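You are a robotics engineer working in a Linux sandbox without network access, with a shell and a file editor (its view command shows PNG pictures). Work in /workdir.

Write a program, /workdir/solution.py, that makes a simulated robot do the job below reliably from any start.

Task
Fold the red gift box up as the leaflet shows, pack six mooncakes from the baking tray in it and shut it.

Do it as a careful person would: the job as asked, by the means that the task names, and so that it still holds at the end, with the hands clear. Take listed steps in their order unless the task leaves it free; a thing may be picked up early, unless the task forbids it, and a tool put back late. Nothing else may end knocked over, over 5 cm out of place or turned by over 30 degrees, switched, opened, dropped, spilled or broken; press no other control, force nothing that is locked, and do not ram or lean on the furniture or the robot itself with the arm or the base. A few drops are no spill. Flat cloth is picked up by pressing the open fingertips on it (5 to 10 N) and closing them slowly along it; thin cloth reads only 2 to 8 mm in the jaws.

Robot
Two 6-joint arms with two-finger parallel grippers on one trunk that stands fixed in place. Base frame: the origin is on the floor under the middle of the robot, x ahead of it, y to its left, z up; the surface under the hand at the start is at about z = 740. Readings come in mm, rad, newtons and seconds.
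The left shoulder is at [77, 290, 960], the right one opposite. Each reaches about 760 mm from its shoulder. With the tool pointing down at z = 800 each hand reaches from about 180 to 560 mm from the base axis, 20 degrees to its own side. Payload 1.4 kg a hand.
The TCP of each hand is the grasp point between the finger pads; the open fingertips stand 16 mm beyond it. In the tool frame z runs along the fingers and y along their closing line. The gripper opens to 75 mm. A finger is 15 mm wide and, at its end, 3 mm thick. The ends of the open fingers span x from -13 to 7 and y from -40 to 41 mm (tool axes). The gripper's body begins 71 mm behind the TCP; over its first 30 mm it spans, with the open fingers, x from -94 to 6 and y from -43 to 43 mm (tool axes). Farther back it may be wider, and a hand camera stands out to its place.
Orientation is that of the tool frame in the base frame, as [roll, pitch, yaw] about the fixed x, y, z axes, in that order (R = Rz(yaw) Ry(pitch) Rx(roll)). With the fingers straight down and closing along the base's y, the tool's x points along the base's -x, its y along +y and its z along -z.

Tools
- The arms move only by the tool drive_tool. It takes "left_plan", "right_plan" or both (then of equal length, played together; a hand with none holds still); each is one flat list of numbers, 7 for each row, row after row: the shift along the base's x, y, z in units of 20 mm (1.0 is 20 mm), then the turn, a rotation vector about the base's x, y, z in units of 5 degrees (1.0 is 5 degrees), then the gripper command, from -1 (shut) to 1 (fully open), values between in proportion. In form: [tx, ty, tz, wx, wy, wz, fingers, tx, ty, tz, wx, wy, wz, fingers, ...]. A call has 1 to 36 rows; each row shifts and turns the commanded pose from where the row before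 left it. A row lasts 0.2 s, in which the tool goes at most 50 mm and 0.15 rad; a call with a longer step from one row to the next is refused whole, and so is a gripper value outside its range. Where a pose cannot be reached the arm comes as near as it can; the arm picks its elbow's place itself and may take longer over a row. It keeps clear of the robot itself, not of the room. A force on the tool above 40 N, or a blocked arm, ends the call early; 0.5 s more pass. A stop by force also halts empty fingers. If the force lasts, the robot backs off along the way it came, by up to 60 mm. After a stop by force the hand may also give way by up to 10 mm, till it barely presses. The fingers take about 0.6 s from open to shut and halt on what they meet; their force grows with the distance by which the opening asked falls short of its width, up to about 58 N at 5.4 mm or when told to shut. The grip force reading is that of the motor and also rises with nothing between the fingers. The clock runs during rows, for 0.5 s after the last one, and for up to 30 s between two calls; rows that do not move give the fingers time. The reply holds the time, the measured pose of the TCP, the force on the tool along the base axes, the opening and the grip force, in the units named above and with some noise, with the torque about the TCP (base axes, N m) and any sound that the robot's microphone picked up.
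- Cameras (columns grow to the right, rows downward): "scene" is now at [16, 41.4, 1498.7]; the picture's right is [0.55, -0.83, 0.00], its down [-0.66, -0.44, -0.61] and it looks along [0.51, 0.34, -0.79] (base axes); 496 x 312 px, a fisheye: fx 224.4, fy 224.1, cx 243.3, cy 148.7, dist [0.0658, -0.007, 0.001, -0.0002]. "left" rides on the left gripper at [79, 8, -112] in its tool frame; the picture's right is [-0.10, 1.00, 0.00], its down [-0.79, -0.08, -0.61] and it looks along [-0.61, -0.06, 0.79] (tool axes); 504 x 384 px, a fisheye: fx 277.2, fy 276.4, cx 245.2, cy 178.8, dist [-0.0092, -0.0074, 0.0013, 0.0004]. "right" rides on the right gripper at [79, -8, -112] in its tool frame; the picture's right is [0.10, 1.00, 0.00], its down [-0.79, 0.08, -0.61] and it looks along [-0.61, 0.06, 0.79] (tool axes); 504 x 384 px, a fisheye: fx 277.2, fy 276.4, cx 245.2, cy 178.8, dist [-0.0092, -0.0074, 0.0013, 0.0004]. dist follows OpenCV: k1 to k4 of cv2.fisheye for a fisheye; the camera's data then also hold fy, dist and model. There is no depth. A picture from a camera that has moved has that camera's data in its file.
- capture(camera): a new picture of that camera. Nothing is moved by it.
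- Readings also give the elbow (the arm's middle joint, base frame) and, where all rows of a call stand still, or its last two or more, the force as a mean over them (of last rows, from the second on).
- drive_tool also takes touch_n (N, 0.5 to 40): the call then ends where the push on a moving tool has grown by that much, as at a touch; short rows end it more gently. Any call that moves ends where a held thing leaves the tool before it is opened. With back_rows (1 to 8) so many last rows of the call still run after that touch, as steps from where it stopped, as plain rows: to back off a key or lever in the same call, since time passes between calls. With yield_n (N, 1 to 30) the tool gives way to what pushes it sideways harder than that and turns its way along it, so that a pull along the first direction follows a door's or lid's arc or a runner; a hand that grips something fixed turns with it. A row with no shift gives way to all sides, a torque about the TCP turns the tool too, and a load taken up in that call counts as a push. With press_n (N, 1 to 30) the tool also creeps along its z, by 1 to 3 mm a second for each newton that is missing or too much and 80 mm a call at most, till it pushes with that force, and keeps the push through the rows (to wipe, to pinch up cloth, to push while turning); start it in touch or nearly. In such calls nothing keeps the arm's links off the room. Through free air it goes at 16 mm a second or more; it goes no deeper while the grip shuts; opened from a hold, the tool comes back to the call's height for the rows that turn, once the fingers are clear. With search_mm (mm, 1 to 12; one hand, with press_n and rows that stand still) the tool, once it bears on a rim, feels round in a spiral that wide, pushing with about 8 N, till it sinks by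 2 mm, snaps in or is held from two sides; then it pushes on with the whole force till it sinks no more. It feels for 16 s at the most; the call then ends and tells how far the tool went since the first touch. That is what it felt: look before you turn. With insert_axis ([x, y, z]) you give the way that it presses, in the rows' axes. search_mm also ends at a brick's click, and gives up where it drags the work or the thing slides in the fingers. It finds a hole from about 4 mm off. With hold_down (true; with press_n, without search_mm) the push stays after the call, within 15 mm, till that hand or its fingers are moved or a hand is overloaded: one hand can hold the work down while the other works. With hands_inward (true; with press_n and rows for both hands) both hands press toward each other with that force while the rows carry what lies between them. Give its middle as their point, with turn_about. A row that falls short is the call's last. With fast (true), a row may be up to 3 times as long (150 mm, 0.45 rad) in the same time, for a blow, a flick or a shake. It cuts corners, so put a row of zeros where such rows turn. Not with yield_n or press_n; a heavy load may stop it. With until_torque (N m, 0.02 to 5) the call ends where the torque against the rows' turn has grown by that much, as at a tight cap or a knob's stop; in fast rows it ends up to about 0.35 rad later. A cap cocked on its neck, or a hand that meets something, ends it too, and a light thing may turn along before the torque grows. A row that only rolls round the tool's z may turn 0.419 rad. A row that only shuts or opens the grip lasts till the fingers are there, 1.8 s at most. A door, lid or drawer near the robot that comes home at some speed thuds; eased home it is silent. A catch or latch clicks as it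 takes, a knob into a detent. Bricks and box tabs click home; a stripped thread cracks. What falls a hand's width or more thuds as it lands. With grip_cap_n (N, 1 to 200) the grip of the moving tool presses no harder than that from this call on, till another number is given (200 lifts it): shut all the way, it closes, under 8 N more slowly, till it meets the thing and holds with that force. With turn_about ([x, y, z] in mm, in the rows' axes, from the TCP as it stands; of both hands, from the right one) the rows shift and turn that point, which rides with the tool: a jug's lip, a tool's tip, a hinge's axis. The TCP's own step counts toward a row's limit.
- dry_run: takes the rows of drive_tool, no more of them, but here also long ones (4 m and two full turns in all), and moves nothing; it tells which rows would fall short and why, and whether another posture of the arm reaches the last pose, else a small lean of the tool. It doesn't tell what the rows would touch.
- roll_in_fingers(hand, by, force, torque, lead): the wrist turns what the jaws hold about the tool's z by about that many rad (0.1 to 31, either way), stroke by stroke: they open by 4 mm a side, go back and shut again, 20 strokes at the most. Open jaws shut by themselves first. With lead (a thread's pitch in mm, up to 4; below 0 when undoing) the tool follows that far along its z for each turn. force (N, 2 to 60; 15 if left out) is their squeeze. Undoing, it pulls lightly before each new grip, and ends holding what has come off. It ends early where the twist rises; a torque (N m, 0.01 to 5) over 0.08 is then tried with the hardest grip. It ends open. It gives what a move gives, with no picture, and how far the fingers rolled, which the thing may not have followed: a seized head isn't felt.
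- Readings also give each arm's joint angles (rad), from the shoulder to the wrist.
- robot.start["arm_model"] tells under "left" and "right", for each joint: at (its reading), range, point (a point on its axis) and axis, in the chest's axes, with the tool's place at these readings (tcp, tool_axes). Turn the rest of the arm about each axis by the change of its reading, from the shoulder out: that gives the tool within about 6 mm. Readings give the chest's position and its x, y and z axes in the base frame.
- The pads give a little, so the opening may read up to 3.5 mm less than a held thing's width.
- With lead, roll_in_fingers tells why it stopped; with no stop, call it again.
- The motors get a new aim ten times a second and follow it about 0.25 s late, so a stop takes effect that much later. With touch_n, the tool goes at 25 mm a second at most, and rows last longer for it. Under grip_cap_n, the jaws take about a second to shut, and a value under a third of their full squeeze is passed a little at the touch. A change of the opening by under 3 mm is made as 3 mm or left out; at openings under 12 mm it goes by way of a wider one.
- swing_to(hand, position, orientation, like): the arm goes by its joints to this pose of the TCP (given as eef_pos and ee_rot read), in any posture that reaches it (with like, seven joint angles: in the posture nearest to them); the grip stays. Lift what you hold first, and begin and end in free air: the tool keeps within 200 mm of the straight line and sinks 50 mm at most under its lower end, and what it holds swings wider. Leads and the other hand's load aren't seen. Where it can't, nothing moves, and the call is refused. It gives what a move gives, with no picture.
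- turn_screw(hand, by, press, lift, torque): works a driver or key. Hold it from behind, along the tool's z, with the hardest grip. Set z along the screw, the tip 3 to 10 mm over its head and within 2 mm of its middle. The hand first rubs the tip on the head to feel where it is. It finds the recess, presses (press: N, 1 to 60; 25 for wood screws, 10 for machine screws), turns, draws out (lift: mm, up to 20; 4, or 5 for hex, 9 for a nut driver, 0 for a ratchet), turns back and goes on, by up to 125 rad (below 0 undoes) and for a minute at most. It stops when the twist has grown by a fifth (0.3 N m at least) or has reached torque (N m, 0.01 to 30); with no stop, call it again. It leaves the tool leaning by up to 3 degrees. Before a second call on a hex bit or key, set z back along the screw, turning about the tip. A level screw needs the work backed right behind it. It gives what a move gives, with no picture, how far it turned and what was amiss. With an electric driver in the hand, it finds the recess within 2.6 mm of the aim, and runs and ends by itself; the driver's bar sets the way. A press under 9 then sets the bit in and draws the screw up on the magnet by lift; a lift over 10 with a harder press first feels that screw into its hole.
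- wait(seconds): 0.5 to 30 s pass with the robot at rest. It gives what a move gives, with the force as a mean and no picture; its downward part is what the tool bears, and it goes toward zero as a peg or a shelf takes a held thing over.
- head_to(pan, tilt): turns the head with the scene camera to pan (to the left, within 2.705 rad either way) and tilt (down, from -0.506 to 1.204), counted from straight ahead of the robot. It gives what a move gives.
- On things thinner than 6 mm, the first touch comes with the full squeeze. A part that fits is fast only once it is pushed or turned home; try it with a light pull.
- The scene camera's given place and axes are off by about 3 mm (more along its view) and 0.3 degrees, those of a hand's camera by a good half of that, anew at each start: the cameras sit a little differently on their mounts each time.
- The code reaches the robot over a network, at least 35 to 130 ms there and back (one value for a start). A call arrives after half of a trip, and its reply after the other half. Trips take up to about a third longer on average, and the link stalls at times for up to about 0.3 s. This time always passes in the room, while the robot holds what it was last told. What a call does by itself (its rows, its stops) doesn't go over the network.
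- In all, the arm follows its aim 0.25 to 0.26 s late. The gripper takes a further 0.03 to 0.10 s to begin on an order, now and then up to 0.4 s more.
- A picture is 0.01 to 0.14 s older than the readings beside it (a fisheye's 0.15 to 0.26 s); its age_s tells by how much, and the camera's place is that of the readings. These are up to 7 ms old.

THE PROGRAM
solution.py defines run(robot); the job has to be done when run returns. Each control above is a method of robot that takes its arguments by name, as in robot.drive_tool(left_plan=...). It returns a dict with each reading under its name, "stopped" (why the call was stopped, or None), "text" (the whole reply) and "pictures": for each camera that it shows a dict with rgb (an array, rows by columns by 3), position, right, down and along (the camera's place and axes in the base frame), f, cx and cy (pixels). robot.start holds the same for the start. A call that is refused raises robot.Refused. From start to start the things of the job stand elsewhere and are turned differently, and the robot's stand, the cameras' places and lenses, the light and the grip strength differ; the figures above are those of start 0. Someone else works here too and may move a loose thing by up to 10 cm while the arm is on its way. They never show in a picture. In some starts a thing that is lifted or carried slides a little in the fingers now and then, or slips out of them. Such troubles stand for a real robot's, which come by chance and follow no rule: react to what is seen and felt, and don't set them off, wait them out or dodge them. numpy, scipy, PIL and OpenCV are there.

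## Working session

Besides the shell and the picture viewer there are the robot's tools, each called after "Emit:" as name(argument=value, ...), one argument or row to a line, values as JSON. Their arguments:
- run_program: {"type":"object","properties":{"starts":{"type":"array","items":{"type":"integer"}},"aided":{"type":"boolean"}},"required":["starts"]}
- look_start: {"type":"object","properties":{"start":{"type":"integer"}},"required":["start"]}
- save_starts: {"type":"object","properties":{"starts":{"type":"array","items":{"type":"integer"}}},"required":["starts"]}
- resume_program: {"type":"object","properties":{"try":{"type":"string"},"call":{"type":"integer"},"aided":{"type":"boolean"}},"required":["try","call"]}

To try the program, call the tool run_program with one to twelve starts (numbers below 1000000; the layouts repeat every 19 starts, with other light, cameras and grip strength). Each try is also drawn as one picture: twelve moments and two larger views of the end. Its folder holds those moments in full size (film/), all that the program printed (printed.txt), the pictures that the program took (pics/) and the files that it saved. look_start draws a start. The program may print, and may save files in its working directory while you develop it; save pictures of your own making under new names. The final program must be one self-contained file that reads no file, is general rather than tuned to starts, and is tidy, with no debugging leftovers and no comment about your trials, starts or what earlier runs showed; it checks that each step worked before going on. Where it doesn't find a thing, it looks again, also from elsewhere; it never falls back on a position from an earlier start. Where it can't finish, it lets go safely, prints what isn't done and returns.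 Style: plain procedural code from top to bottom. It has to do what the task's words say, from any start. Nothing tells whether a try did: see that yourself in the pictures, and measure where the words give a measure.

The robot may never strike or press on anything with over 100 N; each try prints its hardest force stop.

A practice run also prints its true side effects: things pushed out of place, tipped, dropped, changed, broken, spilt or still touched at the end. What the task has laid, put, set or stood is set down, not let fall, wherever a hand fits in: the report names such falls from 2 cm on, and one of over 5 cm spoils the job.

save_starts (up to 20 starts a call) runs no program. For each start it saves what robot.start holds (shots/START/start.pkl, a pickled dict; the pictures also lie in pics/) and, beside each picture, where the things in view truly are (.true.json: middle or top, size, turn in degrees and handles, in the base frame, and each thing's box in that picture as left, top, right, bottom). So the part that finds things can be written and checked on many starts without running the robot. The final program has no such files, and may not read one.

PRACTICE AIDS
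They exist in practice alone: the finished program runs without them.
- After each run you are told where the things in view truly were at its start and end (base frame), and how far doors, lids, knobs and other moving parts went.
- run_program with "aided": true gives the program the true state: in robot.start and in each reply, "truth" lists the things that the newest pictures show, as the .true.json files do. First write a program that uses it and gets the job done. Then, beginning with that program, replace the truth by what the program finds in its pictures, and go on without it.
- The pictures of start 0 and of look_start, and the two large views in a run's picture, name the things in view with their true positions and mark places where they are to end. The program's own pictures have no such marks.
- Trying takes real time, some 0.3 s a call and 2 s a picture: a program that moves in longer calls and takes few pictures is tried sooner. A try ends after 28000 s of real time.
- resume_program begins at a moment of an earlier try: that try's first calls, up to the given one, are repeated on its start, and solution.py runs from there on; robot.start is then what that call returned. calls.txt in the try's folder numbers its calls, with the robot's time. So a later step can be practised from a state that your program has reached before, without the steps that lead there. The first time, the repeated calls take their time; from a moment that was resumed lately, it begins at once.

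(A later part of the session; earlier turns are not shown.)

```bash
cd /workdir/src; cat p8_top.py dev.py; cat ../v.sh
```

```text
# ---------------------------------------------------------------- packing

def plan_cake(name, slot):
    choices, touched = [], ("table", name, "tray", "floor")
    for lean in range(-32, 49, 8):
        rots = np.array([turn(Z, yaw) @ turn(Y, -lean) @ DOWN for yaw in range(0, 360, 10)])
        for hand in HANDS:
            ends = [fitting(hand, over_cake(rots, foot, gap), touched) for foot, gap in ((S.cakes[name], 66), (carry(box_pose(), (*slot, CARD)), 55))]
            firsts, seconds = (index[np.argsort(tight + np.abs(q[:, 4] - 45) / 20)[:3]] for index, _, tight, _, q in ends)
            choices += [((lean / 16) ** 2, partial(cake_path, name, slot, rots[a], rots[b])) for a in firsts for b in seconds]
    cost, hand, stroke, _ = choose(choices, touched)
    return SimpleNamespace(cost=cost, act=partial(pack_cake, hand, stroke, name, slot))


def plan_packing(cakes=None, budget=None):
    """The first step of a way to fill the slots in their order, with the farthest cakes first.  A cake that no hand
    can carry to a slot in one go is set down in the box's middle on its way."""
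    known, packed, budget = S.cakes, S.packed, budget or [40]
    cakes, box = known if cakes is None else cakes, box_pose()
    spots = {name: carry(inverse(box), foot)[:2] for name, foot in cakes.items()}
    astray = [name for name in cakes if in_box(cakes[name])]

    def free(slot, name):
        return all(np.linalg.norm(np.subtract(slot, spot)) > 50 for spot in packed + [spots[each] for each in spots if each != name])
    moves = [(name, slot) for slot in SLOTS for name in astray or sorted(cakes, key=lambda name: -np.linalg.norm(spots[name])) if free(slot, name)]
    moves = [move for move in moves if astray or move[1] == moves[0][1]]
    moves += [(name, WAYSIDE) for name, _ in moves if not astray and free(WAYSIDE, name)]
    best = SimpleNamespace(cost=np.inf if moves else 0)
    for name, slot in moves:
        if best.cost < 100 or budget[0] <= 0:
            break
        budget[0] -= 1
        note_cakes(cakes)
        step = plan_cake(name, slot)
        if np.isfinite(step.cost):
            left = {each: carry(box, (*slot, CARD)) if each == name else foot for each, foot in cakes.items() if each != name or slot == WAYSIDE}
            S.packed = packed + [slot] * (slot != WAYSIDE)
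            step.cost = max(step.cost + 5 * (slot == WAYSIDE), min(plan_packing(left, budget).cost, 100 * len(left)))
            S.packed, best = packed, min(best, step, key=lambda each: each.cost)
    note_cakes(known)
    return best


def loose_cakes(view):
    """The cakes in a picture that are not in their slots."""
    box = inverse(box_pose())
    return [foot for foot in find_cakes(view) if all(np.linalg.norm(carry(box, foot)[:2] - spot) > 25 for spot in S.packed)]


def pack_cake(hand, stroke, name, slot):
    approach(hand, stroke)
    seen = min(loose_cakes(S.view), key=lambda foot: np.linalg.norm(foot - S.cakes[name]), default=np.inf)
    if np.linalg.norm(seen - S.cakes[name]) > 12:
        raise Interrupted("the cake has moved")
    S.cakes[name], planned = seen, box_place()
    path = stroke()
    must_follow(hand, path[:-5])
    box_may_have_moved(2)
    if look(hand) < 0.8:
        observe()
    if np.linalg.norm((box_place() - planned) * (1, 1, 2)) > 12:
        path[2].gap, path[2].then = None, release_cake
        for point in path[:2]:
            point.then = None
        must_follow(hand, path[-7::-1])
        raise Interrupted("the box has moved")
    must_follow(hand, stroke()[-5:])
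    S.packed += [slot] * (slot != WAYSIDE)
    note_cakes({**{each: foot for each, foot in S.cakes.items() if each != name}, **({name: carry(box_pose(), (*slot, CARD))} if slot == WAYSIDE else {})})
    go_to_rest(hand)


def inspect(hand, target, away, unlike=None):
    """Look at a point with a hand's camera, from a pose that suits the arm and differs from an earlier one."""
    tools = np.tile(np.eye(4), (len(ROTATIONS), 1, 1))
    tools[:, :3, :3], tools[:, :3, 3] = ROTATIONS, target - ROTATIONS @ (-0.45 * away, 0, away)
    index, own, tight, _, q = fitting(hand, step_to(tools, 75), ())
    if not len(index):
        return None
    pick = index[np.argmin(own + 4 * tight + np.abs(q[:, 5]) / 10 + (0 if unlike is None else np.abs(TURNS[unlike, index] - 55) / 3))]
    travel(hand, tools[pick], 75)
    if look(hand) < 0.8:
        observe()
    return pick


# ---------------------------------------------------------------- shutting

LID_TOUCHED = ("table", "flap", "lid", "top", "inner", "front")


def plan_shutting():
    """One hand swings the lid up, and then props the back wall, while the other tucks the flap in."""
    start = [bends()[name] for name in ("back", "lid", "flap")]
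    tucks = [(((lean - 28) / 6) ** 2 + (pitch / 20) ** 2, partial(tuck_path, 0, turn(Y, -lean) @ turn(X, pitch) @ pointing(-Z, flip * X), start))
             for lean in (16, 22, 28) for pitch in range(-40, 41, 10) for flip in (1, -1)]
    ends = {partial(lambda tuck: tuck()[5:], tuck): (cost, tuck) for cost, tuck in tucks if any(review(h, tuck(), LID_TOUCHED) for h in HANDS)}
    cost, hand, end, prop = choose([(cost, end) for end, (cost, _) in ends.items()], LID_TOUCHED, props(0, start[2]))
    waiting = hand and review(hand, ends[end][1]()[:3], LID_TOUCHED)
    if not waiting:
        return SimpleNamespace(cost=np.inf)
    best = (np.inf, None)
    for more, swing in steered(partial(swing_path, 60 * S.arm[other(hand)].side, start), LID_TOUCHED):
        work, last = (review(other(hand), part, LID_TOUCHED) for part in (swing(), swing()[-4:]))
        if work:
            best = min(best, (more + work.penalty + crowding(last.spheres, [s[-1:] for s in waiting.spheres]), swing), key=lambda b: b[0])
    return SimpleNamespace(cost=(cost + best[0]) / 2, act=partial(shut_lid, hand, best[1], ends[end][1], prop))


def shut_lid(hand, swing, tuck, prop):
    helper = other(hand)
    S.guesses = [{"back": back, "lid": lid, "flap": flap} for back, lid, flap in ((40, 5, 55), (50, 20, 60), (50, 35, 75), (70, 45, 75))]
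    path = approach(helper, swing)[:-2]
    must_follow(helper, path)
    expect(path[-1].angles, 5)
    box_may_have_moved(3)
    path = approach(hand, tuck)[:3]
    must_follow(hand, path)
    go(helper, step_to(shifted(S.goal[helper].tool, 50 * Z)))
    expect(path[-1].angles, 5)
    go_to_rest(helper)
    must_follow(hand, tuck()[3:6])
    expect(tuck()[5].angles, 5)
    box_may_have_moved(3)
    propping = approach(helper, prop)
    must_follow(helper, propping)
    must_follow(hand, tuck()[6:])
    expect(tuck()[-1].angles, 5)
    back_out(helper, propping)
    go_to_rest(hand)
    go_to_rest(helper)
    box_may_have_moved(4)
    find_box(*S.guesses)


# ---------------------------------------------------------------- the job

GAZE = (0.35, 1.1)

# Places of the box (x, y, yaw) at which the arms are at ease with each part of the job.
FOR_SIDES = [(390, 150, 10), (390, 190, 35)]
FOR_FRONT_EARS = [(400, 130, 5), (405, 180, 35)]
FOR_BACK_EARS = [(370, 130, 5), (380, 180, 35)]
FOR_FRONT = [(405, 170, 35), (450, 130, 10)]
FOR_WINGS = {"left": [(345, 120, 0), (360, 190, 20)], "right": [(345, 120, 0), (300, 200, 0), (290, 270, 0)]}
FOR_BACK = [(375, 160, 30), (360, 120, 0)]
FOR_LID = [(385, 150, 38)]


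def survey():
    """Find the blank, the leaflet and the cakes, and learn how the hands' readings are off."""
    S.gaze = None
    move({hand: [step_to(RESTS[hand], 75, speed=200)] for hand in HANDS})
    gaze(*GAZE)
    expect(search_box(take_picture("scene")), 12)
    find_box()
    views = [S.view]
    look("left")
    foot = find_leaflet(views + [S.view])
    if foot is None:
        gaze(0.9, 0.9)
        foot = find_leaflet(views + [S.view, take_picture("scene")])
        gaze(*GAZE)
    if foot is not None:
        note_leaflet(foot)
    find_loose_cakes(views[0])
    note_tray(list(S.cakes.values()))
    note_table()
    for hand in HANDS:
        first = inspect(hand, box_pose()[:3, 3], 110)
        inspect(hand, box_pose()[:3, 3], 75, first)
        go_to_rest(hand)
    find_box()


def find_loose_cakes(view):
    """Find the cakes that are yet to be packed; look from elsewhere while some are missing."""
    cakes = loose_cakes(view)
    for pan, tilt in ((-0.1, 1.0), (0.5, 0.8), GAZE):
        if len(cakes) + len(S.packed) < 6:
            gaze(pan, tilt)
            cakes += [foot for foot in loose_cakes(take_picture("scene")) if all(np.linalg.norm(foot - known) > 35 for known in cakes)]
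    gaze(*GAZE)
    if not cakes:
        raise Failed("no mooncake is to be seen")
    note_cakes({f"cake {i}": foot for i, foot in enumerate(cakes)})


def bent(crease, angle):
    return lambda: bends()[crease] > angle


def fold_sides():
    lifted = {"left side": 12, "right side": 12}
    make_room_for(partial(plan_ahead, ({}, partial(plan_side_lift, "left")), ({"left side": 12}, partial(plan_side_lift, "right")),
                          *((lifted, partial(plan_side_sweep, name)) for name in SIDES)), FOR_SIDES)
    for name in SIDES:
        for _ in until(f"lifting the {name} side", bent(name + " side", 6)):
            attempt(f"lifting the {name} side", partial(plan_side_lift, name), FOR_SIDES)
    for name in SIDES:
        for tries in until(f"folding the {name} side up", bent(name + " side", 70)):
            if tries and bends()[name + " side"] < 20:
                attempt(f"lifting the {name} side", partial(plan_side_lift, name), FOR_SIDES)
            attempt(f"folding the {name} side", partial(plan_side_sweep, name), FOR_SIDES)


def fold_ears():
    for end, places in (("back", FOR_BACK_EARS), ("front", FOR_FRONT_EARS)):
        for name in SIDES:
            for _ in until(f"folding the {name} {end} ear in", bent(f"{name} {end} ear", 70)):
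                attempt(f"folding the {name} {end} ear", partial(plan_ear, name, end), places)


def fold_front():
    for _ in until("locking the front wall", lambda: "front" in standing_walls()):
        if bends()["front"] < 15:
            attempt("starting the front wall", partial(plan_tilt, "front", (68, 60)), FOR_FRONT)
        if bends()["front"] > 12:
            attempt("rolling the front wall", plan_front_roll, FOR_FRONT)


def fold_lid():
    for _ in until("starting the back wall", bent("back", 5)):
        attempt("starting the back wall", partial(plan_tilt, "back", (66, 58, 50, 42)), FOR_BACK)
    for name in ("left", "right"):
        wing = name + " wing"
        for _ in until(f"folding the {wing}", bent(wing, 90)):
            if bends()[wing] < 25:
                attempt(f"starting the {wing}", partial(plan_wing_start, name), FOR_WINGS[name])
            if bends()[wing] > 20:
                attempt(f"folding the {wing}", partial(plan_wing_sweep, name), FOR_WINGS[name])
    for _ in until("folding the back wall up", bent("back", 26)):
        attempt("folding the back wall", plan_back, FOR_BACK)
    for _ in until("folding the flap", bent("flap", 35)):
        attempt("folding the flap", plan_flap, FOR_LID)


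def pack():
    make_room_for(partial(plan_ahead, ({}, plan_shutting), ({}, plan_packing)), FOR_LID)
    for count in range(1, 7):
        for _ in until(f"packing mooncake {count}", lambda: len(S.packed) >= count, 6):
            find_box()
            find_loose_cakes(S.view)
            attempt("packing a mooncake", plan_packing, FOR_LID)


def shut():
    for _ in until("shutting the lid", lambda: bends()["lid"] > 80 and bends()["back"] > 80, 4):
        attempt("shutting the lid", plan_shutting, FOR_LID)


STAGES = [survey, fold_sides, fold_ears, fold_front, fold_lid, pack, shut]


def run(robot):
    begin(robot)
    try:
        for stage in STAGES:
            stage()
        print("The box is folded, packed with six mooncakes and shut.")
    except (Failed, Interrupted, robot.Refused) as trouble:
        print("Not done:", trouble)

# ---------------------------------------------------------------- development only
import pickle, os, time, traceback
np.set_printoptions(precision=1, suppress=True, linewidth=220)
LOG = open('log.txt', 'w')
TRUE_NAMES = {'front wall': 'front', 'wall top': 'top', 'inner wall': 'inner', 'back wall': 'back', 'lid': 'lid', 'left lid wing': 'left wing', 'right lid wing': 'right wing'}
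def log(*a):
    print(*a, file=LOG, flush=True)
def truth(reply=None):
    out = {}
    for t in (reply or S.last).get('truth', []):
        n = t['name']
        if n == 'red gift box': out['box'] = (*t['centre'], t['yaw'] + 90, t['tilt'])
        elif n.startswith('red gift box ') and 'now' in t:
            n = n[13:]; n = TRUE_NAMES.get(n, n)
            out[n if n in CREASES else 'flap'] = t['now']
    return out
def short(n): return ''.join(w[0] for w in n.split()) if ' ' in n else n
def tstr(t=None):
    t = t or truth()
    return ' '.join(f"{short(k)}={np.round(v).astype(int)}" for k, v in t.items() if k == 'box' or abs(v - (S.seen.get(k, 0))) >= 1.5 or (S.goal['left'] and k in S.goal['left'].angles) or (S.goal['right'] and k in S.goal['right'].angles))
S.calls = 0; S.seen = {}; S.stepwise = 0; S.marks = 0; S.last = {}
def notes(a): return [l[:120] for l in a['text'].split('\n') if not l.startswith(('time', 'left_', 'right_', 'chest', 'head pan', 'left joints', 'right joints')) and l.strip()]
def trace(kind, a, b):
    if kind == 'drive':
        S.calls += 1; S.last = a; B = inverse(box_pose())
        for h in b:
            tip = carry(B @ tool_pose(h), TIP * Z); g = S.goal[h]
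            e = tip - carry(B @ g.tool, TIP * Z) if g else 0
            log(f"#{S.calls} t={a['time']:.0f} {h[0]} tip", tip, 'e', e, [round(v) for k, v in g.angles.items() if k in CREASES] if g else '', 'F', B[:3, :3] @ a[h + '_contact_force'], 'gap', a[h + '_finger_gap'], a[h + '_grip_force'], a['stopped'] or '', '|', tstr(), notes(a) or '')
    elif kind == 'picture':
        S.calls += 1; S.last = a; b.call = S.calls; b.truth = truth(a); b.cakes = [t['centre'] for t in a.get('truth', []) if t['name'] == 'mooncake']
        pickle.dump(({k: v for k, v in vars(b).items() if k not in ('smooth', 'red', 'warm', 'rgb', 'hidden')}, np.packbits(b.hidden), S.mean, S.cov.astype(np.float32), cv2.imencode('.png', b.rgb)[1]), open(f'w{S.calls:03d}_{b.name}.pkl', 'wb'))
    elif kind == 'seen':
        fit, view = a, b; t = view.truth
        im = cv2.resize(view.rgb[:, :, ::-1], None, fx=2, fy=2, interpolation=cv2.INTER_CUBIC)
        cs, _ = cv2.findContours(view.hidden.astype(np.uint8), cv2.RETR_LIST, cv2.CHAIN_APPROX_NONE)
        cv2.drawContours(im, [c * 2 for c in cs], -1, (200, 100, 0), 1)
        if fit is not None:
            for p, ok in zip(fit.pixels, fit.agree): cv2.circle(im, tuple(np.round(2 * p + .5).astype(int)), 1, (0, 255, 0) if ok else (0, 255, 255), -1)
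            off = ' '.join(f'{short(k)}={v:.0f}/{t[k]:.0f}' for k, v in bends().items() if k in t and abs(v - t[k]) > 4)
            log(f"#{view.call} look {view.name} n={len(fit.agree)} ok={fit.agree.mean():.2f} chi={fit.surprise:.0f} mis={misfit(view, S.mean)} box", box_place(), 'err', box_place() - np.array(t['box'])[[0, 1, 3]] if 'box' in t else '', 'OFF ' + off if off else '', '|', tstr(t).partition(']')[2] if t else '')
            if view.name == 'scene': S.seen.update(t)
        cv2.putText(im, f'#{view.call}', (5, 25), 0, .8, (0, 255, 255), 2)
        cv2.imwrite(f'v{view.call:03d}_{view.name}.jpg', im)
def checkpoint(what):
    S.marks += 1
    pickle.dump({k: v for k, v in vars(S).items() if k not in ('robot', 'view', 'blocks', 'goal')}, open(f'state_{S.calls}.pkl', 'wb'))
    log('DONE', what, 'call', S.calls, 't', round(S.now['time']), '|', ' '.join(f'{short(k)}={v:.0f}' for k, v in S.seen.items() if k != 'box' and abs(v) > 2))
def load_state(robot, path):
    vars(S).update(pickle.load(open(path, 'rb'))); S.robot = robot; S.blocks = {}; S.goal = {h: None for h in HANDS}
def show(best):
    c,h,st,ho=best
    if h is None: return 'NONE'
    d=lambda r: f"z{np.round(r[:,2],1)}x{np.round(r[:,0],1)}"
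    rot=box_pose()[:3,:3].T@st()[2].tool[:3,:3]
    rim=[tuple(map(int,a)) for a in st.args if isinstance(a,tuple) and len(a)==2 and not isinstance(a[0],str)]
    return f"{c:4.0f} {st.func.__name__[:-5]} {h[0]} {rim[0] if rim else ''} {d(rot)}" + (f" hold {ho.args[:1+(ho.func is clamp_path)]} {d(ho.args[1+(ho.func is clamp_path)])}" if ho else '')
_carry_out = carry_out
def carry_out(hand, stroke, hold, touched):
    log('PLAN', show((0, hand, stroke, hold))); _carry_out(hand, stroke, hold, touched)
def peek(cam='scene'):
    S.last = S.robot.capture(camera=cam); S.calls += 1; log('peek', tstr())
def run(robot):
    try:
        import json
        resume = {tuple(k): v for k, v in json.load(open('/workdir/tmp/resume.json'))} if robot.start['time'] > 0 else {}
        key = (round(robot.start['time'], 1),)
        if robot.start['time'] > 0:
            path, first, last, S.stepwise = resume[key]; keep = S.stepwise; load_state(robot, path); S.stepwise = keep
        else:
            begin(robot); first, last = 0, LAST_STAGE
        for stage in STAGES[first:last + 1]:
            stage(); checkpoint('STAGE ' + stage.__name__)
        log('FINISHED')
    except Exception: log(traceback.format_exc()[-700:]); log('FAILED')
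LAST_STAGE = 6
#!/bin/bash
# v.sh dir [from-call] [to-call] [width]: full log between calls;  v.sh dir s : summary
f=/workdir/runs/$1/log.txt
if [ "$2" = s ]; then grep -E '^(DONE|TROUBLE|MOVE|FAILED|FINISHED|[A-Za-z]*Error|Failed|Interrupted)|look scene.*OFF' $f | sed -E 's/ +/ /g; s/\|.*(DONE|$)//; s/n=[0-9]+ //; s/chi=[0-9]+ //; s/([0-9])\.[0-9]{3,}/\1/g' | cut -c1-${3:-110}
else awk -v a=$2 -v b=$3 '{ if (match($0,/^#[0-9]+/)) n=substr($0,2,RLENGTH-1)+0; if (n>=a && n<=b) print }' $f | sed -E 's/\.[0-9]([] ])/\1/g; s/\. / /g; s/\.\]/]/g; s/ +/ /g; s/\[ /[/g; s/ \]/]/g' | cut -c1-${4:-170}; fi
```

```bash
cd /workdir; sed -i "s#| cut -c1-\${4:-170}; fi#| sed \"s/\\\\['stops so far.*//\" | cut -c1-\${4:-170}; fi#" v.sh; tail -1 v.sh; ls runs | tail -6; ./v.sh 080_start1 s; echo; ./v.sh 080_start13 s; tail -12 runs/080_start13/log.txt | cut -c1-200
```

```text
else awk -v a=$2 -v b=$3 '{ if (match($0,/^#[0-9]+/)) n=substr($0,2,RLENGTH-1)+0; if (n>=a && n<=b) print }' $f | sed -E 's/\.[0-9]([] ])/\1/g; s/\. / /g; s/\.\]/]/g; s/ +/ /g; s/\[ /[/g; s/ \]/]/g' | sed "s/\['stops so far.*//" | cut -c1-${4:-170}; fi
079_start7
079_start9
080_start1
080_start13
080_start3
080_start7
DONE STAGE survey call 16 t 30 
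MOVE [366.3 274.2 16.2] [370 250 55] inf 30
MOVE [347. 291.6 35.6] [370 250 55] inf 38
DONE lifting the left side call 46 t 126 
TROUBLE a stroke was cut short
#69 look scene ok=1.00 mis=23 box [371. 246. 36.2] err [2. 2. 0.2] OFF ls=8/13 
DONE lifting the right side call 69 t 174 
DONE folding the left side up call 103 t 228 
DONE folding the right side up call 165 t 328 
DONE STAGE fold_sides call 165 t 328 
#193 look scene ok=0.89 mis=34 box [379.3 252.4 34. ] err [0.3 4.4 0. ] OFF ls=86/78 
DONE folding the left back ear in call 193 t 379 
#223 look scene ok=0.89 mis=44 box [380.2 251.6 35.4] err [1.2 2.6 0.4] OFF ls=86/78 
DONE folding the right back ear in call 223 t 438 
MOVE [380.5 251.2 35.6] [445 220 25] inf 0.0
#226 look scene ok=0.81 mis=220 box [380.4 251.1 35.6] err [1.4 2.1 0.6] OFF ls=86/78 
#262 look scene ok=0.96 mis=30 box [445.4 222.6 25.8] err [1.4 2.6 0.8] OFF lfe=91/73 
DONE folding the left front ear in call 262 t 542 
#269 look scene ok=0.99 mis=413 box [445.2 223. 25.9] err [1.2 3. 0.9] OFF lfe=91/73 rfe=4/-13 
#289 look scene ok=0.88 mis=19 box [445.9 222.3 25.8] err [1.9 2.3 0.8] OFF lfe=91/73 
DONE folding the right front ear in call 289 t 597 
DONE STAGE fold_ears call 289 t 597 
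#292 look scene ok=0.81 mis=817 box [445.6 222.4 25.9] err [1.6 2.4 0.9] OFF rs=89/80 
#301 look scene ok=0.99 mis=25 box [441.9 218.3 25.5] err [1.9 3.3 0.5] OFF lfe=91/77 
TROUBLE a stroke was cut short
#347 look scene ok=1.00 mis=18 box [438.3 209. 25.7] err [2.3 3. 0.7] OFF top=95/70 inner=94/106 lfe=85/90 
DONE locking the front wall call 347 t 703 
DONE STAGE fold_front call 347 t 703 
#358 look scene ok=1.00 mis=18 box [440.4 209. 25.6] err [2.4 3. 0.6] OFF top=93/70 inner=94/105 lfe=85/90 
DONE starting the back wall call 358 t 729 
#369 look scene ok=0.95 mis=22 box [431.1 206.9 20.6] err [9.1 5.9 0.6] OFF front=43/51 top=93/53 inner=95/63 
MOVE [426.9 205.5 20.6] [300 250 0] inf 0.0
#372 look scene ok=1.00 mis=400 box [426.3 206. 20.5] err [4.3 5. 0.5] OFF top=92/53 inner=96/63 ls=92/85 rfe=
#379 look scene ok=0.97 mis=22 box [303.6 245.3 0.9] err [0.6 1.3 0.9] OFF top=92/53 inner=96/63 lfe=85/91 
#405 look scene ok=0.94 mis=18 box [304.4 245.3 1.7] err [2.4 1.3 0.7] OFF top=92/53 inner=96/63 lfe=85/90 
DONE folding the left wing call 405 t 841 
MOVE [305.2 245.6 1.7] [290 270 0] inf 4
#408 look scene ok=0.94 mis=401 box [303.5 245.6 1.5] err [1.5 1.6 0.5] OFF top=93/53 inner=95/63 lfe=85/90 
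#415 look scene ok=0.99 mis=15 box [292.1 260.6 0.5] err [0.1 0.6 1.5] OFF top=93/53 inner=95/63 lfe=85/90 
#418 look scene ok=1.00 mis=792 box [291.2 261.4 0.2] err [-0.8 1.4 1.2] OFF rw=3/14 
#427 look scene ok=0.96 mis=17 box [290.1 259. 2.4] err [0.1 1. 0.4] OFF inner=95/63 
#457 look scene ok=0.92 mis=18 box [288.6 258.6 2.3] err [-1.4 0.6 0.3] OFF inner=94/63 lw=107/102 
DONE folding the right wing call 457 t 937 
MOVE [290.8 258.9 2.3] [355 200 20] 49 2
#466 look scene ok=0.97 mis=22 box [353.8 201.9 19.1] err [1.8 1.9 0.1] OFF top=93/53 inner=95/63 lw=106/102 
#475 look scene ok=0.38 mis=2724 box [353.4 201.7 19.2] err [-50.6 -19.3 16.2] OFF front=90/77 top=94/42 inner
#486 look scene ok=0.76 mis=190 box [362.1 198.6 11. ] err [-27.9 -13.4 3. ] OFF front=67/41 top=94/55 inner=9
#489 look scene ok=0.78 mis=170 box [361.8 198.9 10.9] err [-28.2 -13.1 2.9] OFF front=68/41 top=94/55 inner=9
#496 look scene ok=0.77 mis=868 box [378. 213.7 12.8] err [ 4. -10.3 2.8] OFF top=93/-1 inner=94/0 back=10/-10
TROUBLE the box has moved
#501 look scene ok=0.65 mis=143 box [386.6 190.3 16.8] err [-16.4 -15.7 3.8] OFF front=90/51 top=93/20 inner=9
#503 look scene ok=0.66 mis=119 box [386. 190.6 16.9] err [-17. -15.4 3.9] OFF front=90/51 top=93/20 inner=95/
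#505 look scene ok=0.70 mis=151 box [384.3 189.3 16.6] err [-18.7 -16.7 3.6] OFF front=90/51 top=93/20 inner=9
#507 look scene ok=0.68 mis=141 box [384.4 189.3 16.6] err [-18.6 -16.7 3.6] OFF front=90/51 top=93/20 inner=9
FAILED

DONE STAGE survey call 19 t 34 
MOVE [250.4 163.1 35.4] [370 210 35] inf 22
DONE lifting the left side call 43 t 110 
#59 look scene ok=1.00 mis=248 box [382.9 214. 40.2] err [-3.1 -2. -0.8] OFF ls=11/17 
DONE lifting the right side call 59 t 150 
#88 look scene ok=0.93 mis=251 box [386.7 214. 37.5] err [-4.3 -1. -0.5] OFF lfe=-2/-13 lbe=-1/-13 
DONE folding the left side up call 88 t 203 
#121 look scene ok=0.94 mis=268 box [386.2 215.4 38.3] err [-4.8 -1.6 -0.7] OFF lfe=-1/-13 lbe=3/-13 
#149 look scene ok=0.90 mis=273 box [385.7 216.2 37.9] err [-5.3 -0.8 -1.1] OFF lfe=-1/-13 lbe=3/-13 
DONE folding the right side up call 149 t 307 
DONE STAGE fold_sides call 149 t 307 
#152 look scene ok=0.91 mis=265 box [386.2 215.6 38.1] err [-4.8 -1.4 -0.9] OFF lfe=-1/-13 rfe=2/-12 
#178 look scene ok=0.88 mis=281 box [381.6 222.5 37.3] err [-7.4 2.5 -1.7] OFF ls=90/82 lfe=-1/-13 
DONE folding the left back ear in call 178 t 362 
#213 look scene ok=0.84 mis=293 box [377.9 224.2 39.2] err [-6.1 2.2 -1.8] OFF ls=90/82 lfe=-1/-13 
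DONE folding the right back ear in call 213 t 421 
MOVE [378.1 224.1 39.5] [405 180 35] inf 0.0
#222 look scene ok=0.90 mis=271 box [406.4 182.5 35.2] err [-4.6 -0.5 -0.8] OFF lfe=-1/-13 
#255 look scene ok=0.85 mis=264 box [403.1 187.1 34.5] err [-6.9 1.1 -1.5] OFF ls=90/81 
DONE folding the left front ear in call 255 t 529 
#291 look scene ok=0.93 mis=252 box [403.4 193.6 35.6] err [-6.6 0.6 -1.4] OFF ls=88/81 
MOVE [404.2 193.8 35.6] [385 220 35] inf 0.0
DONE folding the right front ear in call 327 t 681 
DONE STAGE fold_ears call 327 t 681 
AttributeError: 'NoneType' object has no attribute 'tool'
FAILED
                                                ~~~~~~~~~~^^^^^^^^^^^^^^^^^^^^^^^^^^^^^
  File "solution.py", line 1704, in carry_out
    done = follow(hand, path)
  File "solution.py", line 1171, in follow
    if not arrived or (point.then and point.then(hand) is False):
                                      ~~~~~~~~~~^^^^^^
  File "solution.py", line 1450, in squeeze_home
    go(hand, step_to(S.goal[hand].tool, push=S.goal[hand].push - 3 * Z))
                     ^^^^^^^^^^^^^^^^^
AttributeError: 'NoneType' object has no attribute 'tool'

FAILED
```

```bash
cd /workdir; ./v.sh 080_start3 122 146 190
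```

```text
#122 t=227 r tip [1 -76 27] e [8 -1 1] [140] F [-1 -6 3] gap 0 40 | box=[358 169 741 8 0] rs=135 
#123 t=227 r tip [1 -74 26] e [9 -4 8] [155] F [-2 -7 6] gap 0 40 | box=[358 169 741 8 0] rs=138 rbe=-5 rfe=-5 
#124 t=228 r tip [1 -72 25] e [10 -3 7] [155] F [0 -6 9] gap 0 41 | box=[358 169 741 8 0] rs=140 rbe=-10 rfe=-10 
#125 t=229 r tip [1 -72 24] e [10 -2 6] [155] F [2 -5 8] gap 0 40 | box=[358 169 741 8 0] rs=142 rbe=-15 rfe=-15 
#126 t=230 r tip [1 -71 24] e [10 -1 6] [155] F [-1 -6 11] gap 0 40 | box=[358 169 741 8 0] rs=143 rbe=-18 rfe=-18 
#127 t=230 r tip [1 -71 23] e [10 -0 6] [155] F [3 -3 10] gap 0 41 | box=[358 169 741 8 0] rs=144 rbe=-20 rfe=-20 
#128 t=231 r tip [1 -70 23] e [10 0 6] [155] F [3 -3 10] gap 0 40 | box=[358 169 741 8 0] rs=144 rbe=-21 rfe=-21 
wait box=[358 169 741 8 0] rs=145 rbe=-25 rfe=-25
#130 t=244 r tip [-3 -116 102] e [-3 1 -4] [88] F [-0 -0 -2] gap 0 41 | box=[358 169 741 8 0] rs=86 rbe=-11 rfe=-11 
#131 t=247 l tip [-1 66 99] e [-0 -0 -0] [] F [0 -1 -1] gap 0 41 | box=[358 169 742 8 0] rs=86 rbe=-11 rfe=-11 
#133 t=250 r tip [-125 -472 242] e [-1 1 -2] [] F [3 -1 2] gap 74 0 | box=[358 169 742 8 0] rs=86 
#134 t=253 l tip [-44 251 243] e [-1 0 -1] [] F [-0 -0 -0] gap 74 0 | box=[358 169 742 8 0] 
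 alt 522 0.92 -> 517 0.93 {'left back ear': 20}
#135 look scene n=282 ok=0.92 chi=0 mis=522 box [356 167 8] err [-1 -2 0] OFF lfe=-3/-14 lbe=0/-14 | 
 alt 1028 0.83 -> 1028 0.83 {}
#132 look right n=146 ok=0.83 chi=0 mis=1028 box [356 166 8] err [-1 -2 0] OFF lfe=-4/-14 lbe=0/-14 rs=91/86 rfe=2/-11 rbe=1/-11 | rs=86 rbe=-11 rfe=-11
DONE folding the right side up call 135 t 253 | ls=88 lfe=-14 lbe=-14
DONE STAGE fold_sides call 135 t 253 | ls=88 lfe=-14 lbe=-14
===== folding the left back ear
PLAN 0 sweep l (123, 143) z[-0 -0 -0]x[-0 -0 0] hold ((0, -66),) z[0 0 -1]x[-1 0 -0]
#136 t=264 r tip [10 -67 101] e [4 -0 0] [] F [-3 -3 0] gap 0 36 | box=[358 169 742 8 0] rs=86 rbe=-11 rfe=-11 
#137 look right n=125 ok=0.84 chi=3 mis=1465 box [356 167 7] err [-2 -2 -0] OFF rfe=1/-11 rbe=2/-11 | rs=86 rbe=-11 rfe=-11
#139 t=267 r tip [3 -63 4] e [-2 2 0] [] F [-1 -1 15] gap 0 36 | box=[358 169 741 8 0] rs=86 rbe=-11 rfe=-11 
#140 t=270 l tip [122 121 94] e [-0 0 0] [] F [-6 -1 0] gap 0 40 | box=[358 169 741 8 0] rs=86 rbe=-11 rfe=-11 
#141 look left n=145 ok=0.83 chi=2 mis=3706 box [355 167 7] err [-3 -1 -0] OFF lbe=2/-14 rfe=1/-11 rbe=2/-11 | rs=86 rbe=-11 rfe=-11
#143 t=274 l tip [123 97 42] e [0 -11 28] [0] F [0 0 5] gap 0 40 | box=[358 169 741 8 0] rs=86 lbe=8 rbe=-11 rfe=-11 ls=96 
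#144 t=275 l tip [123 89 39] e [0 -6 25] [16] F [-1 2 9] gap 0 40 | box=[358 169 742 8 0] rs=86 lbe=9 rbe=-11 rfe=-11 
#145 t=276 l tip [123 88 40] e [1 -6 35] [16] F [3 0 12] gap 0 39 | box=[358 169 742 8 0] rs=86 lbe=9 rbe=-11 rfe=-11 
#146 t=277 l tip [123 88 40] e [3 -6 35] [16] F [3 1 11] gap 0 40 | box=[358 169 742 8 0] rs=86 lbe=9 rbe=-11 rfe=-11 
```

```bash
cd /workdir; ./v.sh 080_start1 301 348 175 | grep -v '^ alt'
```

```text
#301 look scene n=299 ok=0.99 chi=3 mis=25 box [441 218 25] err [1 3 0] OFF lfe=91/77 | lfe=77 front=31
#302 t=638 l tip [-10 102 104] e [-0 1 1] [] F [-0 0 1] gap 50 0 | box=[440 215 742 25 0] 
#303 look left n=145 ok=0.83 chi=2 mis=2134 box [441 218 25] err [1 3 0] OFF lfe=91/77 rfe=87/92 | 
#305 t=640 l tip [-12 100 16] e [-2 -0 -1] [] F [-0 0 1] gap 50 0 | box=[440 215 742 25 0] 
#306 t=642 l tip [-12 100 16] e [-2 -1 -1] [] F [1 0 1] gap 2 60 | box=[440 212 741 25 0] ls=90 lfe=87 front=28 
#307 t=644 l tip [-11 101 16] e [-1 -0 -1] [90] F [-5 1 13] gap 2 60 | box=[441 212 741 25 0] ls=90 lfe=87 front=28 
#308 t=648 r tip [-195 -46 79] e [-2 -4 -3] [] F [-1 -1 -0] gap 14 0 | box=[441 212 741 25 0] ls=91 lfe=87 front=28 
#309 look right n=88 ok=0.91 chi=6 mis=710 box [441 215 25] err [0 3 0] OFF front=33/28 lfe=91/87 rfe=87/92 | ls=91 lfe=87 front=28
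#311 t=651 r tip [-172 -17 34] e [-0 0 2] [34] F [-1 0 0] gap 14 0 | box=[441 212 741 25 0] ls=91 lfe=87 front=29 
#312 t=652 r tip [-157 -16 55] e [-0 1 2] [48] F [-6 -1 1] gap 14 0 | box=[441 212 741 25 0] ls=91 lfe=87 front=44 
#313 t=653 r tip [-135 -16 72] e [-0 3 4] [62] F [-6 -2 0] gap 14 0 | box=[441 212 741 25 0] ls=91 inner=4 top=5 lfe=88 front=57 
#314 t=654 r tip [-111 -16 82] e [1 5 6] [76] F [-2 -0 1] gap 14 0 | box=[441 212 741 25 0] ls=91 inner=5 top=6 lfe=89 front=70 
#315 t=656 r tip [-88 -25 82] e [-0 6 4] [90] F [-8 -0 -0] gap 14 0 | box=[441 213 741 25 0] ls=91 inner=5 top=6 lfe=89 front=84 rs=87 
#316 t=656 r tip [-75 -27 81] e [3 6 2] [90, 15, 0] F [-11 -2 -0] gap 14 0 | box=[442 213 741 25 0] ls=91 inner=7 top=10 lfe=90 front=91 rs=87 
#317 t=658 r tip [-77 -28 81] e [-0 5 4] [90, 30, 0] F [-7 -0 2] gap 25 0 | box=[443 213 741 26 0] ls=91 inner=9 top=11 lfe=91 front=91 rs=87 
#318 t=659 r tip [-78 -29 79] e [-3 3 7] [90, 45, 0] F [-8 -0 4] gap 37 0 | box=[444 214 741 26 0] ls=91 inner=11 top=15 lfe=92 front=91 rs=87 
#319 t=660 r tip [-75 -29 78] e [0 2 5] [90, 45, 0] F [-7 -0 5] gap 37 0 | box=[444 214 741 26 0] ls=91 inner=12 top=20 lfe=93 front=91 rs=87 
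#320 t=661 r tip [-72 -30 70] e [3 1 5] [90, 60, 0] F [-6 -0 5] gap 49 0 | box=[445 214 741 27 0] ls=91 top=38 inner=13 front=91 lfe=94 rfe=94 rs=87 
#321 t=662 r tip [-72 -30 60] e [6 -0 4] [90, 75, 0] F [-1 1 6] gap 61 0 | box=[445 214 741 27 0] ls=91 top=58 inner=12 front=91 rfe=95 lfe=94 rs=87 
#322 t=663 r tip [-72 -28 55] e [6 0 8] [90, 90, 0] F [2 0 6] gap 61 0 | box=[445 214 741 27 0] ls=91 top=71 inner=12 front=90 lfe=91 rs=87 
#323 t=664 r tip [-72 -28 50] e [6 0 1] [90, 90, 0] F [1 0 6] gap 61 1 | box=[445 214 741 27 0] ls=91 top=82 front=89 inner=11 lfe=91 rs=88 
#324 t=665 r tip [-71 -28 48] e [3 0 5] [90, 90, 15] F [-0 -0 10] gap 51 0 | box=[445 214 741 27 0] ls=91 top=93 front=84 inner=13 rfe=89 lfe=91 rs=90 
#325 t=666 r tip [-70 -29 48] e [1 -1 5] [90, 90, 15] F [-5 -1 11] gap 51 0 | box=[445 214 741 27 0] ls=91 top=93 front=84 inner=14 rfe=89 lfe=91 rs=90 
#326 t=667 r tip [-71 -28 47] e [-0 -1 4] [90, 90, 15] F [-0 -1 12] gap 51 0 | box=[445 214 741 27 0] ls=91 top=92 front=85 inner=19 rfe=89 lfe=91 rs=90 
#327 t=668 r tip [-64 -30 14] e [2 -3 -21] [90, 90, 30] F [3 1 6] gap 44 1 | box=[445 214 741 26 0] ls=91 front=89 inner=56 rfe=90 top=98 lfe=90 rs=90 
#328 t=669 r tip [-62 -30 12] e [5 -3 -24] [90, 90, 30] F [2 1 4] gap 27 1 | box=[443 213 741 26 0] ls=91 front=89 inner=62 rfe=90 top=97 lfe=90 rs=90 
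#329 t=671 r tip [-60 -31 6] e [6 -3 -3] [90, 90, 60] F [1 0 12] gap 27 1 | box=[443 213 741 25 0] ls=91 rfe=90 inner=62 front=89 top=97 lfe=90 rs=90 
#330 t=673 r tip [-64 -32 5] e [1 -4 -4] [90, 90, 60] F [-2 -1 13] gap 14 60 | box=[443 213 741 25 0] ls=91 rfe=90 front=89 inner=100 top=73 lfe=90 rs=90 
#331 t=674 r tip [-64 -31 6] e [2 -3 -4] [90, 90, 60] F [-0 -0 14] gap 23 1 | box=[443 213 742 25 0] ls=91 rfe=90 front=89 inner=93 top=73 lfe=90 rs=90 
#332 t=675 r tip [-65 -31 6] e [1 -3 -3] [] F [-3 -1 16] gap 23 0 | box=[443 213 742 25 0] ls=91 rfe=90 front=89 inner=92 top=74 lfe=90 rs=90 
#333 t=677 r tip [-67 -31 6] e [-0 -3 -4] [] F [-1 -0 15] gap 12 59 | box=[442 212 741 25 0] ls=91 rfe=90 front=89 inner=104 top=71 lfe=90 rs=90 
#334 t=679 r tip [-69 -31 6] e [-3 -3 -4] [] F [0 0 14] gap 22 0 | box=[442 212 741 25 0] ls=91 rfe=90 front=90 inner=105 top=70 lfe=90 rs=90 
#335 t=680 r tip [-69 -32 6] e [-3 -4 -3] [] F [-3 -1 18] gap 21 0 | box=[442 212 741 25 0] ls=91 rfe=90 front=90 inner=105 top=70 lfe=90 rs=90 
#336 t=682 r tip [-68 -31 6] e [-1 -3 -3] [] F [3 1 17] gap 12 59 | box=[442 212 742 25 0] ls=91 rfe=90 front=90 inner=106 top=70 lfe=90 rs=90 
#337 t=683 r tip [-70 -31 6] e [-3 -3 -3] [] F [-0 -0 17] gap 21 0 | box=[442 212 741 25 0] ls=91 rfe=90 front=90 inner=107 top=70 lfe=90 rs=90 
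#338 t=684 r tip [-70 -32 6] e [-4 -4 -3] [] F [-0 -0 20] gap 21 0 | box=[442 212 741 25 0] ls=91 rfe=90 front=90 inner=107 top=70 lfe=90 rs=90 
#339 t=686 r tip [-69 -32 6] e [-2 -4 -3] [] F [3 1 21] gap 12 60 | box=[442 212 742 25 0] ls=91 rfe=90 front=90 inner=106 top=71 lfe=90 rs=90 
#340 t=688 r tip [-72 -32 5] e [-5 -4 -4] [] F [0 0 20] gap 21 0 | box=[442 212 741 25 0] ls=91 rfe=90 front=90 inner=107 top=70 lfe=90 rs=90 
#341 t=689 r tip [-71 -33 6] e [-5 -5 -3] [] F [1 1 25] gap 21 0 | box=[442 212 741 25 0] ls=91 rfe=90 front=90 inner=107 top=70 lfe=90 rs=90 
TROUBLE a stroke was cut short
#342 t=690 l tip [-9 103 17] e [-0 -1 -0] [90] F [-0 0 0] gap 14 0 | box=[442 212 741 25 0] ls=91 rfe=90 front=90 inner=107 top=70 lfe=90 rs=90 
#343 t=692 l tip [-11 104 83] e [-2 0 -2] [] F [0 -0 -1] gap 14 0 | box=[442 212 741 25 0] rfe=90 front=90 inner=107 top=70 ls=91 lfe=90 rs=90 
#344 t=694 l tip [-67 242 241] e [-3 -3 -2] [] F [3 0 -0] gap 74 0 | box=[442 212 741 25 0] rfe=90 front=90 inner=107 top=70 rs=90 lfe=90 ls=90 
#345 t=697 r tip [-84 -58 63] e [-5 -3 -7] [] F [4 2 -0] gap 21 0 | box=[436 206 742 25 0] rfe=90 top=70 inner=106 front=90 rs=90 lfe=90 ls=90 
#346 t=703 r tip [-357 -426 241] e [-2 -2 -2] [] F [1 -1 0] gap 74 0 | box=[436 206 742 25 0] ls=90 lfe=90 top=70 inner=106 front=90 
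#347 look scene n=381 ok=1.00 chi=27 mis=18 box [438 209 25] err [2 3 0] OFF top=95/70 inner=94/106 lfe=85/90 | ls=90 lfe=90 top=70 inner=106 front=90
DONE locking the front wall call 347 t 703 | ls=90 lfe=90 lbe=89 front=90 top=70 inner=106 rs=80 rfe=92 rbe=89
DONE STAGE fold_front call 347 t 703 | ls=90 lfe=90 lbe=89 front=90 top=70 inner=106 rs=80 rfe=92 rbe=89
===== starting the back wall
PLAN 0 tilt l (15, 118) z[0 -0 -0]x[-0 0 -0]
#348 t=710 l tip [-36 101 90] e [0 0 -1] [] F [1 -1 -0] gap 44 0 | box=[436 206 742 25 0] rfe=90 
```

```bash
cd /workdir; ./v.sh 080_start13 328 420 175 | grep -v '^ alt' | head -70
```

```text
#328 t=688 l tip [-11 -100 108] e [-1 1 0] [] F [-3 5 -1] gap 44 0 | box=[391 216 742 36 0] rs=64 rfe=95 rbe=91 
#329 look left n=148 ok=0.84 chi=13 mis=53 box [386 216 34] err [-5 0 -1] | rs=64 rfe=95 rbe=91
#331 t=690 l tip [-12 -101 16] e [-2 0 -1] [0, 90] F [0 -0 1] gap 44 0 | box=[389 222 742 36 0] rs=58 rfe=95 rbe=91 front=0 
#332 t=693 l tip [-13 -98 18] e [-3 2 0] [0, 90] F [0 -0 3] gap 2 51 | box=[390 221 741 35 0] rs=89 rfe=94 rbe=91 front=0 
#333 t=697 l tip [-67 -100 74] e [-0 0 -0] [68, 90] F [1 3 1] gap 2 51 | box=[355 191 822 34 68] rs=89 rfe=93 rbe=91 front=58 top=6 inner=4 
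wait box=[355 191 822 34 68] rs=88 rfe=93 rbe=91 front=58 top=6 inner=4
#335 t=706 l tip [-10 -102 89] e [-0 -0 -3] [26] F [0 -0 -2] gap 44 0 | box=[393 219 742 35 0] rs=76 rfe=93 rbe=91 front=29 
#337 t=710 l tip [22 217 243] e [-0 -2 -1] [] F [3 -0 0] gap 74 0 | box=[393 219 742 35 0] front=29 
#338 look scene n=324 ok=0.99 chi=14 mis=238 box [388 218 34] err [-4 -0 -0] | front=29
#336 look left n=147 ok=0.91 chi=13 mis=11 box [388 218 34] err [-4 -0 -0] | rs=76 rfe=93 rbe=91
===== rolling the front wall
PLAN 0 lock r z[0 0 -1]x[-0 1 0] hold ('left side', (15, 118)) z[0 0 -1]x[-1 0 0]
#339 t=717 l tip [13 103 100] e [-1 1 -2] [] F [0 0 2] gap 50 0 | box=[393 219 742 35 0] rbe=91 
#340 look left n=140 ok=0.75 chi=4 mis=4488 box [388 218 34] err [-4 -1 -0] | rbe=91
#341 look scene n=225 ok=0.98 chi=0 mis=283 box [389 217 34] err [-4 -1 -0] | rbe=91
#343 t=720 l tip [13 101 16] e [-1 -0 -1] [] F [0 0 1] gap 50 0 | box=[393 219 742 35 0] 
#344 t=723 l tip [13 101 15] e [-1 0 -2] [] F [0 -0 1] gap 2 50 | box=[394 218 741 35 0] ls=90 
#345 t=724 l tip [13 102 14] e [-1 0 -3] [90] F [2 -2 9] gap 2 51 | box=[394 218 741 35 0] ls=90 
#346 t=728 r tip [-197 -38 84] e [-0 -2 2] [] F [0 -0 1] gap 14 0 | box=[394 218 741 35 0] ls=90 rfe=93 
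#347 look right n=104 ok=0.97 chi=0 mis=100 box [388 218 34] err [-5 0 -0] | ls=90 rfe=93
#349 t=730 r tip [-180 -23 31] e [-4 -0 2] [31] F [-5 -0 0] gap 14 0 | box=[394 218 741 35 0] ls=90 front=31 rfe=93 
#350 t=731 r tip [-159 -22 56] e [-0 1 4] [46] F [-2 -0 1] gap 14 0 | box=[394 218 741 35 0] ls=90 inner=3 top=4 front=46 rfe=93 
#351 t=733 r tip [-134 -21 71] e [1 3 5] [61] F [-7 -1 0] gap 14 0 | box=[394 218 741 35 0] ls=90 inner=5 top=6 front=60 rfe=93 
#352 t=734 r tip [-112 -22 80] e [-0 3 3] [75] F [-6 -0 -0] gap 14 0 | box=[394 218 741 35 0] ls=90 inner=5 top=6 front=72 rfe=93 
#353 t=735 r tip [-87 -26 83] e [-1 4 3] [90] F [-3 0 1] gap 14 0 | box=[394 218 741 35 0] ls=90 inner=5 top=6 front=86 rfe=93 
#354 t=736 r tip [-74 -29 82] e [3 2 2] [90, 15, 0] F [-3 1 1] gap 14 0 | box=[396 218 741 36 0] ls=90 inner=8 top=10 front=91 rfe=93 lfe=93 rs=76 
#355 t=737 r tip [-76 -30 81] e [-1 0 4] [90, 30, 0] F [-6 -0 3] gap 25 0 | box=[397 219 741 36 0] ls=90 inner=10 top=12 front=91 rfe=93 lfe=97 rs=76 
#356 t=738 r tip [-77 -30 79] e [-2 -0 7] [90, 45, 0] F [-10 -2 5] gap 37 0 | box=[399 220 741 37 0] ls=90 inner=12 top=16 front=91 rfe=94 lfe=109 rs=76 
#357 t=739 r tip [-75 -29 78] e [0 -1 5] [90, 45, 0] F [-6 -1 5] gap 37 0 | box=[399 220 741 37 0] ls=90 inner=12 top=20 front=91 rfe=95 lfe=110 rs=76 
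#358 t=740 r tip [-69 -29 68] e [6 -2 4] [90, 60, 0] F [-3 -0 7] gap 50 0 | box=[400 220 741 37 0] ls=90 top=43 inner=13 front=91 rfe=102 lfe=111 rs=76 
#359 t=741 r tip [-70 -27 58] e [9 -1 4] [90, 75, 0] F [0 -0 8] gap 62 0 | box=[400 220 741 37 0] ls=90 top=62 inner=13 front=91 rfe=111 lfe=109 rs=80 
#360 t=742 r tip [-70 -26 52] e [10 0 5] [90, 90, 0] F [-1 -0 8] gap 62 1 | box=[400 220 741 37 0] ls=90 top=75 inner=12 front=91 rfe=114 lfe=99 
#361 t=743 r tip [-68 -26 48] e [9 0 6] [90, 90, 15] F [-1 -0 9] gap 51 1 | box=[400 220 741 37 0] ls=90 top=89 inner=11 front=88 rfe=111 rs=92 
#362 t=744 r tip [-67 -26 49] e [9 1 7] [90, 90, 15] F [0 0 11] gap 51 1 | box=[400 220 741 37 0] ls=90 top=89 inner=11 front=88 rfe=111 rs=92 
#363 t=744 r tip [-66 -27 49] e [10 2 7] [90, 90, 15] F [2 0 14] gap 51 1 | box=[400 220 741 37 0] ls=90 top=89 inner=11 front=88 rfe=111 rs=92 
#364 t=745 r tip [-64 -26 49] e [11 3 14] [90, 90, 30] F [-1 -0 14] gap 44 2 | box=[400 220 741 37 0] ls=90 top=90 inner=11 front=87 rfe=110 rs=92 
#365 t=746 r tip [-64 -25 49] e [13 4 14] [90, 90, 30] F [0 0 16] gap 44 2 | box=[400 220 741 37 0] ls=90 top=90 inner=11 front=87 rfe=110 rs=92 
#366 t=747 r tip [-64 -25 49] e [13 5 14] [90, 90, 30] F [0 0 15] gap 44 1 | box=[400 220 741 37 0] ls=90 top=90 inner=11 front=87 rfe=110 rs=92 
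#367 t=748 r tip [-59 -25 50] e [18 5 14] [90, 90, 30] F [2 1 17] gap 30 15 | box=[400 220 741 37 0] ls=90 top=90 inner=11 front=86 rfe=109 rs=92 
#368 t=750 r tip [-58 -23 51] e [8 4 41] [90, 90, 60] F [-5 -3 22] gap 29 13 | box=[400 220 741 37 0] ls=90 top=91 inner=11 front=86 rfe=108 rs=92 
#369 t=756 r tip [-60 -22 51] e [6 5 41] [90, 90, 60] F [-6 -4 24] gap 25 50 | box=[400 220 741 37 0] ls=90 top=88 inner=17 front=87 rfe=105 rs=92 
#370 t=758 r tip [-63 -21 51] e [2 6 41] [90, 90, 60] F [-4 -2 22] gap 34 0 | box=[400 220 741 37 0] ls=90 top=88 inner=16 front=87 rfe=105 rs=92 
#371 t=759 r tip [-65 -21 49] e [0 6 39] [] F [-4 -2 25] gap 34 0 | box=[400 220 741 37 0] ls=90 top=89 inner=16 front=87 rfe=105 rs=92 
#372 t=766 r tip [-64 -20 49] e [1 7 39] [] F [-3 -3 27] gap 18 50 | box=[400 220 741 37 0] ls=90 top=82 inner=38 front=88 rfe=98 rs=92 
#373 t=767 r tip [-56 -30 8] e 0 F [-1 -0 0] gap 29 3 stopped in row 2 (right hand): the force on the tool passed its limit at 50 N (the readings are from after the stop); the
t()
 ~~~~~~~~^^
 File "solution.py", line 2253, in carry_out
 log('PLAN', show((0, hand, stroke, hold))); _carry_out(hand, stroke, hold, touched)
 ~~~~~~~~~~^^^^^^^^^^^^^^^^^^^^^^^^^^^^^
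 File "solution.py", line 1704, in carry_out
 done = follow(hand, path)
 File "solution.py", line 1171, in follow
 if not arrived or (point.then and point.then(hand) is False):
 ~~~~~~~~~~^^^^^^
 File "solution.py", line 1450, in squeeze_home
 go(hand, step_to(S.goal[hand].tool, push=S.goal[hand].push - 3 * Z))
 ^^^^^^^^^^^^^^^^^
AttributeError: 'NoneType' object has no attribute 'tool'

FAILED
```

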